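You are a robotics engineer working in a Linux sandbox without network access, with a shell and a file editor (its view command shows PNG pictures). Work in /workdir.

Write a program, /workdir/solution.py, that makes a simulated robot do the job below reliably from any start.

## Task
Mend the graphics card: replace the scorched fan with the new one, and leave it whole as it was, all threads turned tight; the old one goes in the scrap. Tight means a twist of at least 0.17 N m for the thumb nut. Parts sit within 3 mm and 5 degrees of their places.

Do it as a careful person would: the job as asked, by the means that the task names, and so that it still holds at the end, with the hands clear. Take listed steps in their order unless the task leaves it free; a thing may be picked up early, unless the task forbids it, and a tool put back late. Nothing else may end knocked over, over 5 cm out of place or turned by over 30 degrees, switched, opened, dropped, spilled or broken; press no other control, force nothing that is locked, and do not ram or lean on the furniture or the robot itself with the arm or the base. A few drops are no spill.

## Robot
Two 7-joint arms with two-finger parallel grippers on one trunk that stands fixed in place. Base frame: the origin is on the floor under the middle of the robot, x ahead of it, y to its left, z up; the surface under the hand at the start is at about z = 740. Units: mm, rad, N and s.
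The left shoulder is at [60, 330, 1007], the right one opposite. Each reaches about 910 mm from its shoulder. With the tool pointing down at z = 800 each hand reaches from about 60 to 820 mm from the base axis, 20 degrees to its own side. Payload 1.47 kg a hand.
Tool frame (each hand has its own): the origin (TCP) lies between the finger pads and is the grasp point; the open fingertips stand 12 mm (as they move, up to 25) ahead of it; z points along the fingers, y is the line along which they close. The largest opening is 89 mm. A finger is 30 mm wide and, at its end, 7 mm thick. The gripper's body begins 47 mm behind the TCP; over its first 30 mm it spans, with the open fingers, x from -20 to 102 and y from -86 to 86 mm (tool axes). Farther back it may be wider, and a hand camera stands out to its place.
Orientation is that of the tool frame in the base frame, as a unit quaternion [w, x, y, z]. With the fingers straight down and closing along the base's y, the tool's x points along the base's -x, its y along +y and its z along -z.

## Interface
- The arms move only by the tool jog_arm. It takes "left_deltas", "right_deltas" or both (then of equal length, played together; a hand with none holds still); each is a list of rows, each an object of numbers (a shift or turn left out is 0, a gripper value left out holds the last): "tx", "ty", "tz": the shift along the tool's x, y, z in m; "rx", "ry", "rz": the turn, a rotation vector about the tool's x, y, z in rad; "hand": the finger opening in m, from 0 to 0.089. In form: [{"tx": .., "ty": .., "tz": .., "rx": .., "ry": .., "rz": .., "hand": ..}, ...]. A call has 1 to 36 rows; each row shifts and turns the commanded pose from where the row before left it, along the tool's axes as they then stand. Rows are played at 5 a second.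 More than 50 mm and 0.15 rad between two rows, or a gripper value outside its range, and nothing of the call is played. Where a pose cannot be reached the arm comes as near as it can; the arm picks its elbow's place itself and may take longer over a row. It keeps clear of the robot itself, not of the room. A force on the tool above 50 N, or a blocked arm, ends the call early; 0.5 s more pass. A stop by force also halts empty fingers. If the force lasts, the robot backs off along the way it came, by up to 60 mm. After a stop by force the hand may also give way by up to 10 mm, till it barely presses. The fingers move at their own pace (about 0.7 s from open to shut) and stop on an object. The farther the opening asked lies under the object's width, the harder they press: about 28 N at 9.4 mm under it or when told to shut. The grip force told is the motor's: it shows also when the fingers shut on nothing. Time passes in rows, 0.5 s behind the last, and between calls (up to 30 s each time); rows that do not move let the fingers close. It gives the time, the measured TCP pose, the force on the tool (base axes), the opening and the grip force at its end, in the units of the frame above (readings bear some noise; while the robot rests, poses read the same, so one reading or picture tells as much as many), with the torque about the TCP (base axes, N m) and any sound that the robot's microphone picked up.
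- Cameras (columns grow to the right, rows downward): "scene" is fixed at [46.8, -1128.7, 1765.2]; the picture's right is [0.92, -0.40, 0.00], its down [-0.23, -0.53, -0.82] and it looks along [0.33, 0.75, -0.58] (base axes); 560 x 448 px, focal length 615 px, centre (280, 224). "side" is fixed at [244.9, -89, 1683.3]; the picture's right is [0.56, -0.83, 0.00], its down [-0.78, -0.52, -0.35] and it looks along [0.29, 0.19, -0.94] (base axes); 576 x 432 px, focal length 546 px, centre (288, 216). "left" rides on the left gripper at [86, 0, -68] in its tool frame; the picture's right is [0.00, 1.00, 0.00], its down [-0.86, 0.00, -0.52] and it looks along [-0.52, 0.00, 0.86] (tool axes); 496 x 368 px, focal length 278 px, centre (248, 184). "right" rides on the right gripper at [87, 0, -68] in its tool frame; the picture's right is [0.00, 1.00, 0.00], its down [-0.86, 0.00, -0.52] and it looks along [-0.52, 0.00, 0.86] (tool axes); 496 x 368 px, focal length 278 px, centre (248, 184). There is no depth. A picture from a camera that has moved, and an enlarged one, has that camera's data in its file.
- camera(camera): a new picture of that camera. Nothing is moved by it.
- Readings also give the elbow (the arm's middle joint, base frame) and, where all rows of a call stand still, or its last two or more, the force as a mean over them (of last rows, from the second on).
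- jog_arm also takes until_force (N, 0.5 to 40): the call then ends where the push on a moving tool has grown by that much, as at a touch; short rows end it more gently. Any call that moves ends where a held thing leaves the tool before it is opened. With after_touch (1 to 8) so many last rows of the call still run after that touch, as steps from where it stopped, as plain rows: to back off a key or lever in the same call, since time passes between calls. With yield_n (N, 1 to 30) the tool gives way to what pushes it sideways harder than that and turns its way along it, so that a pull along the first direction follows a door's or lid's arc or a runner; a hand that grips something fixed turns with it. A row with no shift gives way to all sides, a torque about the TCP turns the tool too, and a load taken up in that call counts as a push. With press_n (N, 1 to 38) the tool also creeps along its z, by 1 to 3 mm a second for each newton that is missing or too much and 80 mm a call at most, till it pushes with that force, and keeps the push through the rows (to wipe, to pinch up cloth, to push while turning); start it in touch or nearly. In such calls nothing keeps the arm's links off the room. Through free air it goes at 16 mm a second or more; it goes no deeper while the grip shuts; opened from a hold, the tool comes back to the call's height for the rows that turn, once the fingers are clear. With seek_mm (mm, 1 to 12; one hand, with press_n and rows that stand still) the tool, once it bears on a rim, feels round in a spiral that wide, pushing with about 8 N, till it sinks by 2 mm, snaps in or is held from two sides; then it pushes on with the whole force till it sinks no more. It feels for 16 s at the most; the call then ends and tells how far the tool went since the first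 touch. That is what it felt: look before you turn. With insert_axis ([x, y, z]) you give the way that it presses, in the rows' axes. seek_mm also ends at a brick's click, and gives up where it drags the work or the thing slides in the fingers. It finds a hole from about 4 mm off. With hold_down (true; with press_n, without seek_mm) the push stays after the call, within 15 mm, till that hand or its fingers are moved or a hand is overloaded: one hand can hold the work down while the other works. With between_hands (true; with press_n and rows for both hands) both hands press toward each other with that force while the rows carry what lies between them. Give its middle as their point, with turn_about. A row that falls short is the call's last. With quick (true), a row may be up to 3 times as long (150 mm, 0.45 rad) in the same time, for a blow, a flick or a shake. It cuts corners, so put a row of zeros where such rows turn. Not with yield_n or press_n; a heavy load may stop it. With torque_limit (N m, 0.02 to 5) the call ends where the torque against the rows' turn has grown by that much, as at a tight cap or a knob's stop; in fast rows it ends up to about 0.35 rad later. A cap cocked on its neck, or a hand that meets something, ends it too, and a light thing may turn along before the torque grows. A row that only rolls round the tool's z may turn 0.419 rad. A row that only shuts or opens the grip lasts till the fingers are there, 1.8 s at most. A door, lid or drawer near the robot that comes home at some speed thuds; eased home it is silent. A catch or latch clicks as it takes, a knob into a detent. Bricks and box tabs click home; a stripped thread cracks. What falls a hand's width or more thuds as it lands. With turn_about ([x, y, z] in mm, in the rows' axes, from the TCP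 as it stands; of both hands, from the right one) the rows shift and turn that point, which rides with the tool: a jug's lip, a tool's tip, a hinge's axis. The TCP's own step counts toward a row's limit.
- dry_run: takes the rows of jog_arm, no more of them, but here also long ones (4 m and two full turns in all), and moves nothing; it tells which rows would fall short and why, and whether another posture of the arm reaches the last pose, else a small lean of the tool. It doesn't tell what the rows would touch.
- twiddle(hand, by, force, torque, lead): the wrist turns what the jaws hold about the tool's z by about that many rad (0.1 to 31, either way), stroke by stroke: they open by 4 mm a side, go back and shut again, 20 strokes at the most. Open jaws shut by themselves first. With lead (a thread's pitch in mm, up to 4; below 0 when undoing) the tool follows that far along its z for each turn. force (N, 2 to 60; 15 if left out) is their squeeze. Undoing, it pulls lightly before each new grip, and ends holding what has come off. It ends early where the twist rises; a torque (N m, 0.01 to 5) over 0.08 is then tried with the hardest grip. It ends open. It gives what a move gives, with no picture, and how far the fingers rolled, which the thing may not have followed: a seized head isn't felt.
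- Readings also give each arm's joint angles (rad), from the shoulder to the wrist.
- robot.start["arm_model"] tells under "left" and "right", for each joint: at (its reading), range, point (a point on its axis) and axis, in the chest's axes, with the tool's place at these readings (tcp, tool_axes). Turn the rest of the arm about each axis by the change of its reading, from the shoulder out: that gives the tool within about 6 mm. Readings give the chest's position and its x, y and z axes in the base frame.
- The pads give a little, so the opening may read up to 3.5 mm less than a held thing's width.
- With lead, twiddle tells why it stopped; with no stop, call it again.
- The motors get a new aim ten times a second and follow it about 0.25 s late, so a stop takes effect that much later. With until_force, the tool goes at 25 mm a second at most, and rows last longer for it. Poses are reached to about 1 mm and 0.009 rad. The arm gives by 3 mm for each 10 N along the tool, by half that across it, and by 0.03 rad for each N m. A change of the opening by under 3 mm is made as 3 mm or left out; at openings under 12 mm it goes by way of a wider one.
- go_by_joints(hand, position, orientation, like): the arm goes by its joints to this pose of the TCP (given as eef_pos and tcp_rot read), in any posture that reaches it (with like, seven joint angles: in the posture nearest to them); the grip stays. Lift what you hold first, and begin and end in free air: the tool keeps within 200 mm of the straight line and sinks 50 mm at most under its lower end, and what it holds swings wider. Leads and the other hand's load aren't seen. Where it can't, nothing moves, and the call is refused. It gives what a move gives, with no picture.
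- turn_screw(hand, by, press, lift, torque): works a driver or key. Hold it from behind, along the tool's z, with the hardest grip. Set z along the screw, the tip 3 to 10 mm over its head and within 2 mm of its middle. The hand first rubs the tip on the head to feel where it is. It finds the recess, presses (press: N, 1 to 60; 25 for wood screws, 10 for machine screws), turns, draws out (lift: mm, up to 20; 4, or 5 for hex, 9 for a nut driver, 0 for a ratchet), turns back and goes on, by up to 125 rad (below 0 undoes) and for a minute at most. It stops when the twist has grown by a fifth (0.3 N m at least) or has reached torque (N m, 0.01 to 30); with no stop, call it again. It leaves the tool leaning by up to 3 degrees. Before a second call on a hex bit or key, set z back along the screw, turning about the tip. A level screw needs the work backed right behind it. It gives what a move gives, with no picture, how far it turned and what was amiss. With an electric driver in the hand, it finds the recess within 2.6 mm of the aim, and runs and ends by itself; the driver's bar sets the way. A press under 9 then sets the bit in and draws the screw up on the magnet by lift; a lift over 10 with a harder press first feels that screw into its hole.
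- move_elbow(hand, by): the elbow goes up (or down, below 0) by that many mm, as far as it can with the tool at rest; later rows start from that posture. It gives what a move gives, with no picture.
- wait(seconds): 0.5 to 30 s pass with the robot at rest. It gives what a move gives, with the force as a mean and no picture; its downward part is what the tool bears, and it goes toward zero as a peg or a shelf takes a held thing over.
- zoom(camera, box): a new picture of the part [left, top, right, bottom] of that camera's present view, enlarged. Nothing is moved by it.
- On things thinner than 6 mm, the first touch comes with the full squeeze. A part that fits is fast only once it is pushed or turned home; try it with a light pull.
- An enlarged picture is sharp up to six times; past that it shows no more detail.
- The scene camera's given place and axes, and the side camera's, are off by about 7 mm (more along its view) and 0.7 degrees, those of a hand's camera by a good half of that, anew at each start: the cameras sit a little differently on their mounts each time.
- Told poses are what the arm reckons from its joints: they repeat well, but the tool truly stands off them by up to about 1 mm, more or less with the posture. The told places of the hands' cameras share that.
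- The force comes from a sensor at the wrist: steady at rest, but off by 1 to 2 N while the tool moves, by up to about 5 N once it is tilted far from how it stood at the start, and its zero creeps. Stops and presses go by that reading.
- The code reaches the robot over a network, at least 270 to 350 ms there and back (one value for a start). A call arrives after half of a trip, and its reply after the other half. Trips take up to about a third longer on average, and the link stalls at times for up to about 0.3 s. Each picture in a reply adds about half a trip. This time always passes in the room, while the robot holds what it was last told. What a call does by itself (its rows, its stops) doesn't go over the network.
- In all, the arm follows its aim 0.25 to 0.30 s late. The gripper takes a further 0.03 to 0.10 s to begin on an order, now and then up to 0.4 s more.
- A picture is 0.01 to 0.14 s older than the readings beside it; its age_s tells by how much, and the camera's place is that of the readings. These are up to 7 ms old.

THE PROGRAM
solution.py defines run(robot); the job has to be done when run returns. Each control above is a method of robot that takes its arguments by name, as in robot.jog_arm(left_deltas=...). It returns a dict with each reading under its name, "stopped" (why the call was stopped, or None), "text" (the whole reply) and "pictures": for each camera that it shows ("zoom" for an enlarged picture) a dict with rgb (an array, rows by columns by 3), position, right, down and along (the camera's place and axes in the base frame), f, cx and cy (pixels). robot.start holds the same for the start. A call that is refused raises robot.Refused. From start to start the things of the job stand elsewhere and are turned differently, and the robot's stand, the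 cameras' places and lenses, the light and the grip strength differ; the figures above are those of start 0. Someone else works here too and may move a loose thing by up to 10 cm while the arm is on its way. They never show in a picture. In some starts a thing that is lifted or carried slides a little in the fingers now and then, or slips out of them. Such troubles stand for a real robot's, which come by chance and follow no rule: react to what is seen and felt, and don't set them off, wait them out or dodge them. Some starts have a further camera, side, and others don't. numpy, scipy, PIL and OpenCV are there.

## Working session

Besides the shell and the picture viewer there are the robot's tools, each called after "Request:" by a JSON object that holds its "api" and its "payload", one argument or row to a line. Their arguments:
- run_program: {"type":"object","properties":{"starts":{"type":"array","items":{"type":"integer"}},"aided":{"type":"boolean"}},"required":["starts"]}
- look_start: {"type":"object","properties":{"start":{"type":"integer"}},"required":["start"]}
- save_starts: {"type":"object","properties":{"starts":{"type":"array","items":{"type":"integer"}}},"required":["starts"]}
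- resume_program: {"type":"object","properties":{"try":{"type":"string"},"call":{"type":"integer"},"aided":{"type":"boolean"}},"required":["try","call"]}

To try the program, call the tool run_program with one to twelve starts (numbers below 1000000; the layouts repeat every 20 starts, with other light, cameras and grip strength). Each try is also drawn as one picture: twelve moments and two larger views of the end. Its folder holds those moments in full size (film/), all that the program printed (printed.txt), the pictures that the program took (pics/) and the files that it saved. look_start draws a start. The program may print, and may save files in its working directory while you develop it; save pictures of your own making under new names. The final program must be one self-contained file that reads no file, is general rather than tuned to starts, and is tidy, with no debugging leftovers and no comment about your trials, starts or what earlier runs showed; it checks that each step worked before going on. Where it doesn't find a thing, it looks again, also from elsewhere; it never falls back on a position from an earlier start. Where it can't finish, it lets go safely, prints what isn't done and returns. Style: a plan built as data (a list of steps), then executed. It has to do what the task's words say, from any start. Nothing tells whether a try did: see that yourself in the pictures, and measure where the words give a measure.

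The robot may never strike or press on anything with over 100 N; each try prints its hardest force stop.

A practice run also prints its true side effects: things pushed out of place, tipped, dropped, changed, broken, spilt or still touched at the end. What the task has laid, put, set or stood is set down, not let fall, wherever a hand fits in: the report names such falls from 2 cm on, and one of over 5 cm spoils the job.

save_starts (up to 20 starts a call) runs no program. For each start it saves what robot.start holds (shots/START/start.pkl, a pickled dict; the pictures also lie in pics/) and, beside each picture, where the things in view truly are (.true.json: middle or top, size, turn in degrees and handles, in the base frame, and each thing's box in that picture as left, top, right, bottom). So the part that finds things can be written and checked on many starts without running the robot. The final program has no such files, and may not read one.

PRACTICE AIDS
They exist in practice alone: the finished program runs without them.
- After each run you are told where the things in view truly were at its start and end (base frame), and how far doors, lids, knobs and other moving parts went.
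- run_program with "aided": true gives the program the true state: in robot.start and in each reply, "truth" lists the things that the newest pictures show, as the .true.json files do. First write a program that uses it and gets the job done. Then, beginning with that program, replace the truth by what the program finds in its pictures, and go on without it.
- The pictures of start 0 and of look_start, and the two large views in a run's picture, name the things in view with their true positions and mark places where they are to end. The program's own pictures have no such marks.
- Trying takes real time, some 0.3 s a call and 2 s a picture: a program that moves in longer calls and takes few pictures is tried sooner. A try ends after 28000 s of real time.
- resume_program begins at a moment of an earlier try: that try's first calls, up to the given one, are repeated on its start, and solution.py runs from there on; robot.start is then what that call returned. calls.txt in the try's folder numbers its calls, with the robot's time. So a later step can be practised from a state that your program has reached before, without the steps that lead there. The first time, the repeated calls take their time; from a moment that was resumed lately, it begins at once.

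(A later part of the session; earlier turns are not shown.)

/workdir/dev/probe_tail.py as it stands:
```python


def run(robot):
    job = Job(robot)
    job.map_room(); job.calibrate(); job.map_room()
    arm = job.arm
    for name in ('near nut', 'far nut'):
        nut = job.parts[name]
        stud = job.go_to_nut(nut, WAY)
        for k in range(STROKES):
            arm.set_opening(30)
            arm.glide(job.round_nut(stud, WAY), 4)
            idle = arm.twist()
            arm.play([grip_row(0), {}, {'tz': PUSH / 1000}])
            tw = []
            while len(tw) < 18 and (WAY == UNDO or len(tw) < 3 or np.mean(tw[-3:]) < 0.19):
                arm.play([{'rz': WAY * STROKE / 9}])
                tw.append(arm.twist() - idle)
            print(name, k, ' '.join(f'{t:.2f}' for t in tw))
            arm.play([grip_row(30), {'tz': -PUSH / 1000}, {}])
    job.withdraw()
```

Request:
{"api": "resume_program", "payload": {
  "try": "059_start594",
  "call": 423,
  "aided": false
}}

```text
start 594: the program ran to its end; ended at 1264 s after 93 calls; force stops 0; side effects: none; picture: runs/060_start594/film.png
truly, at the start (base frame, mm): graphics card middle [642.0, 97.0, 769.0], turned -87.0 degrees; fan shroud middle [644.0, 96.0, 784.0], turned -87.0 degrees; fan middle [651.0, 325.0, 750.0], turned 64.0 degrees; fan middle [646.0, 49.0, 778.0], turned -87.0 degrees; thumb nut middle [602.0, 94.0, 794.0], turned -87.0 degrees; thumb nut middle [686.0, 98.0, 794.0], turned -87.0 degrees; scorched fan middle [641.0, 143.0, 778.0], turned -87.0 degrees; scrap top [562.0, -125.0, 744.0], turned 90.0 degrees; scrap tray middle [562.0, -125.0, 750.0], turned -90.0 degrees; key switch middle [570.0, -215.0, 748.0], turned -90.0 degrees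; key switch middle [570.0, -265.0, 748.0], turned -90.0 degrees; key switch middle [620.0, -215.0, 748.0], turned -90.0 degrees; keypad circuit board middle [480.0, -315.0, 763.0], turned -90.0 degrees; key switch middle [620.0, -265.0, 748.0], turned -90.0 degrees; key switch middle [670.0, -215.0, 748.0], turned -90.0 degrees; key switch middle [670.0, -265.0, 748.0], turned -90.0 degrees
truly, at the end (base frame, mm): graphics card middle [641.0, 97.0, 769.0], turned -87.0 degrees; fan shroud middle [643.0, 96.0, 784.0], turned -87.0 degrees; fan middle [640.0, 143.0, 778.0], turned 46.0 degrees; fan middle [645.0, 49.0, 778.0], turned -87.0 degrees; thumb nut middle [601.0, 94.0, 794.0], turned 10.0 degrees; thumb nut middle [685.0, 98.0, 794.0], turned 144.0 degrees; scorched fan middle [564.0, -124.0, 754.0], turned -111.0 degrees; scrap top [562.0, -125.0, 744.0], turned 90.0 degrees; keypad circuit board middle [480.0, -315.0, 763.0], turned -90.0 degrees; switch plate middle [480.0, -485.0, 756.0], turned -90.0 degrees; plate rest middle [480.0, -485.0, 747.0], turned -90.0 degrees; key switch middle [570.0, -265.0, 748.0], turned -90.0 degrees; key switch middle [570.0, -215.0, 748.0], turned -90.0 degrees; key switch middle [620.0, -265.0, 748.0], turned -90.0 degrees; macro pad case middle [622.0, -400.0, 750.0], turned -90.0 degrees; key switch middle [620.0, -215.0, 748.0], turned -90.0 degrees
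near nut 0 0.25 0.23 0.21
near nut 1 0.31 0.23 0.25
near nut 2 0.28 0.21 0.20
near nut 3 0.28 0.30 0.32
far nut 0 0.23 0.24 0.27
far nut 1 0.27 0.26 0.25
far nut 2 0.31 0.25 0.26
far nut 3 0.33 0.29 0.32
```

```bash
cd /workdir && (cat dev/bak6/solution.py dev/probe_tail.py; printf 'WAY, STROKES = UNDO, 3\n') > solution.py && python3 -c "compile(open('solution.py').read(),'s','exec')" && echo ok
```

```text
ok
```

Request:
{"api": "resume_program", "payload": {
  "try": "059_start594",
  "call": 423,
  "aided": false
}}

```text
start 594: the program ran to its end; ended at 1347 s after 169 calls; force stops 0; side effects: none; picture: runs/061_start594/film.png
truly, at the start (base frame, mm): graphics card middle [642.0, 97.0, 769.0], turned -87.0 degrees; fan shroud middle [644.0, 96.0, 784.0], turned -87.0 degrees; fan middle [651.0, 325.0, 750.0], turned 64.0 degrees; fan middle [646.0, 49.0, 778.0], turned -87.0 degrees; thumb nut middle [602.0, 94.0, 794.0], turned -87.0 degrees; thumb nut middle [686.0, 98.0, 794.0], turned -87.0 degrees; scorched fan middle [641.0, 143.0, 778.0], turned -87.0 degrees; scrap top [562.0, -125.0, 744.0], turned 90.0 degrees; scrap tray middle [562.0, -125.0, 750.0], turned -90.0 degrees; key switch middle [570.0, -215.0, 748.0], turned -90.0 degrees; key switch middle [570.0, -265.0, 748.0], turned -90.0 degrees; key switch middle [620.0, -215.0, 748.0], turned -90.0 degrees; keypad circuit board middle [480.0, -315.0, 763.0], turned -90.0 degrees; key switch middle [620.0, -265.0, 748.0], turned -90.0 degrees; key switch middle [670.0, -215.0, 748.0], turned -90.0 degrees; key switch middle [670.0, -265.0, 748.0], turned -90.0 degrees
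truly, at the end (base frame, mm): graphics card middle [641.0, 97.0, 769.0], turned -86.0 degrees; fan shroud middle [643.0, 96.0, 784.0], turned -86.0 degrees; fan middle [640.0, 143.0, 778.0], turned 47.0 degrees; fan middle [646.0, 49.0, 778.0], turned -86.0 degrees; thumb nut middle [601.0, 93.0, 794.0], turned 141.0 degrees; thumb nut middle [685.0, 99.0, 794.0], turned -84.0 degrees; scorched fan middle [564.0, -124.0, 754.0], turned -111.0 degrees; scrap top [562.0, -125.0, 744.0], turned 90.0 degrees; keypad circuit board middle [480.0, -315.0, 763.0], turned -90.0 degrees; switch plate middle [480.0, -485.0, 756.0], turned -90.0 degrees; plate rest middle [480.0, -485.0, 747.0], turned -90.0 degrees; key switch middle [570.0, -265.0, 748.0], turned -90.0 degrees; key switch middle [570.0, -215.0, 748.0], turned -90.0 degrees; key switch middle [620.0, -265.0, 748.0], turned -90.0 degrees; macro pad case middle [622.0, -400.0, 750.0], turned -90.0 degrees; key switch middle [620.0, -215.0, 748.0], turned -90.0 degrees
near nut 0 -0.01 -0.02 0.04 0.03 -0.22 -0.29 -0.26 -0.18 -0.18 -0.20 -0.21 -0.17 -0.11 -0.13 -0.08 -0.07 -0.09 -0.07
near nut 1 -0.05 -0.04 -0.05 -0.05 -0.03 -0.03 -0.04 -0.03 -0.03 -0.03 -0.03 -0.02 -0.03 -0.02 -0.02 -0.02 -0.02 -0.02
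near nut 2 -0.02 -0.02 -0.02 -0.02 0.00 -0.01 -0.02 0.00 -0.03 -0.01 -0.02 -0.02 0.00 -0.01 -0.01 -0.01 -0.02 -0.01
far nut 0 -0.02 0.01 0.06 -0.16 -0.29 -0.25 -0.21 -0.28 -0.22 -0.22 -0.18 -0.14 -0.17 -0.10 -0.16 -0.10 -0.06 -0.09
far nut 1 -0.05 -0.05 -0.04 -0.04 -0.04 -0.03 -0.03 -0.03 -0.03 -0.02 -0.02 -0.02 -0.02 -0.02 -0.02 -0.02 -0.02 -0.01
far nut 2 -0.01 0.01 -0.02 -0.02 -0.01 0.00 0.01 -0.02 -0.02 -0.02 -0.01 -0.02 -0.01 -0.02 -0.01 -0.03 -0.02 -0.01
```

```bash
cd /workdir && cp dev/bak6/solution.py solution.py && cmp solution.py runs/059_start594/solution.py && cmp solution.py runs/058_start300/solution.py && echo "identical to the tested file" && python3 -c "import ast;ast.parse(open('solution.py').read());print('parses')" && grep -n -E "LOG|open\(|pickle|truth|WAY, STROKES|start [0-9]" solution.py; grep -n "^import\|^from" solution.py; cat runs/058_*/printed.txt runs/059_*/printed.txt | sort | uniq -c
```

```text
identical to the tested file
parses
6:import itertools
7:import math
8:from collections import namedtuple
10:import cv2
11:import numpy as np
12:from scipy.optimize import differential_evolution, least_squares
13:from scipy.spatial.transform import Rotation
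     24 Done: the new fan is in, both nuts are tight and the scorched fan is in the scrap.
      1 While trying to put the shroud back: the shroud is not in the fingers.
      1 While trying to take off the far thumb nut: the far nut does not come off.
      1 While trying to take off the shroud: the arm was stopped: stopped (left hand): the held thing left the tool; the commanded pose is now the measured one.
      1 While trying to take off the shroud: the shroud is not in the fingers.
```

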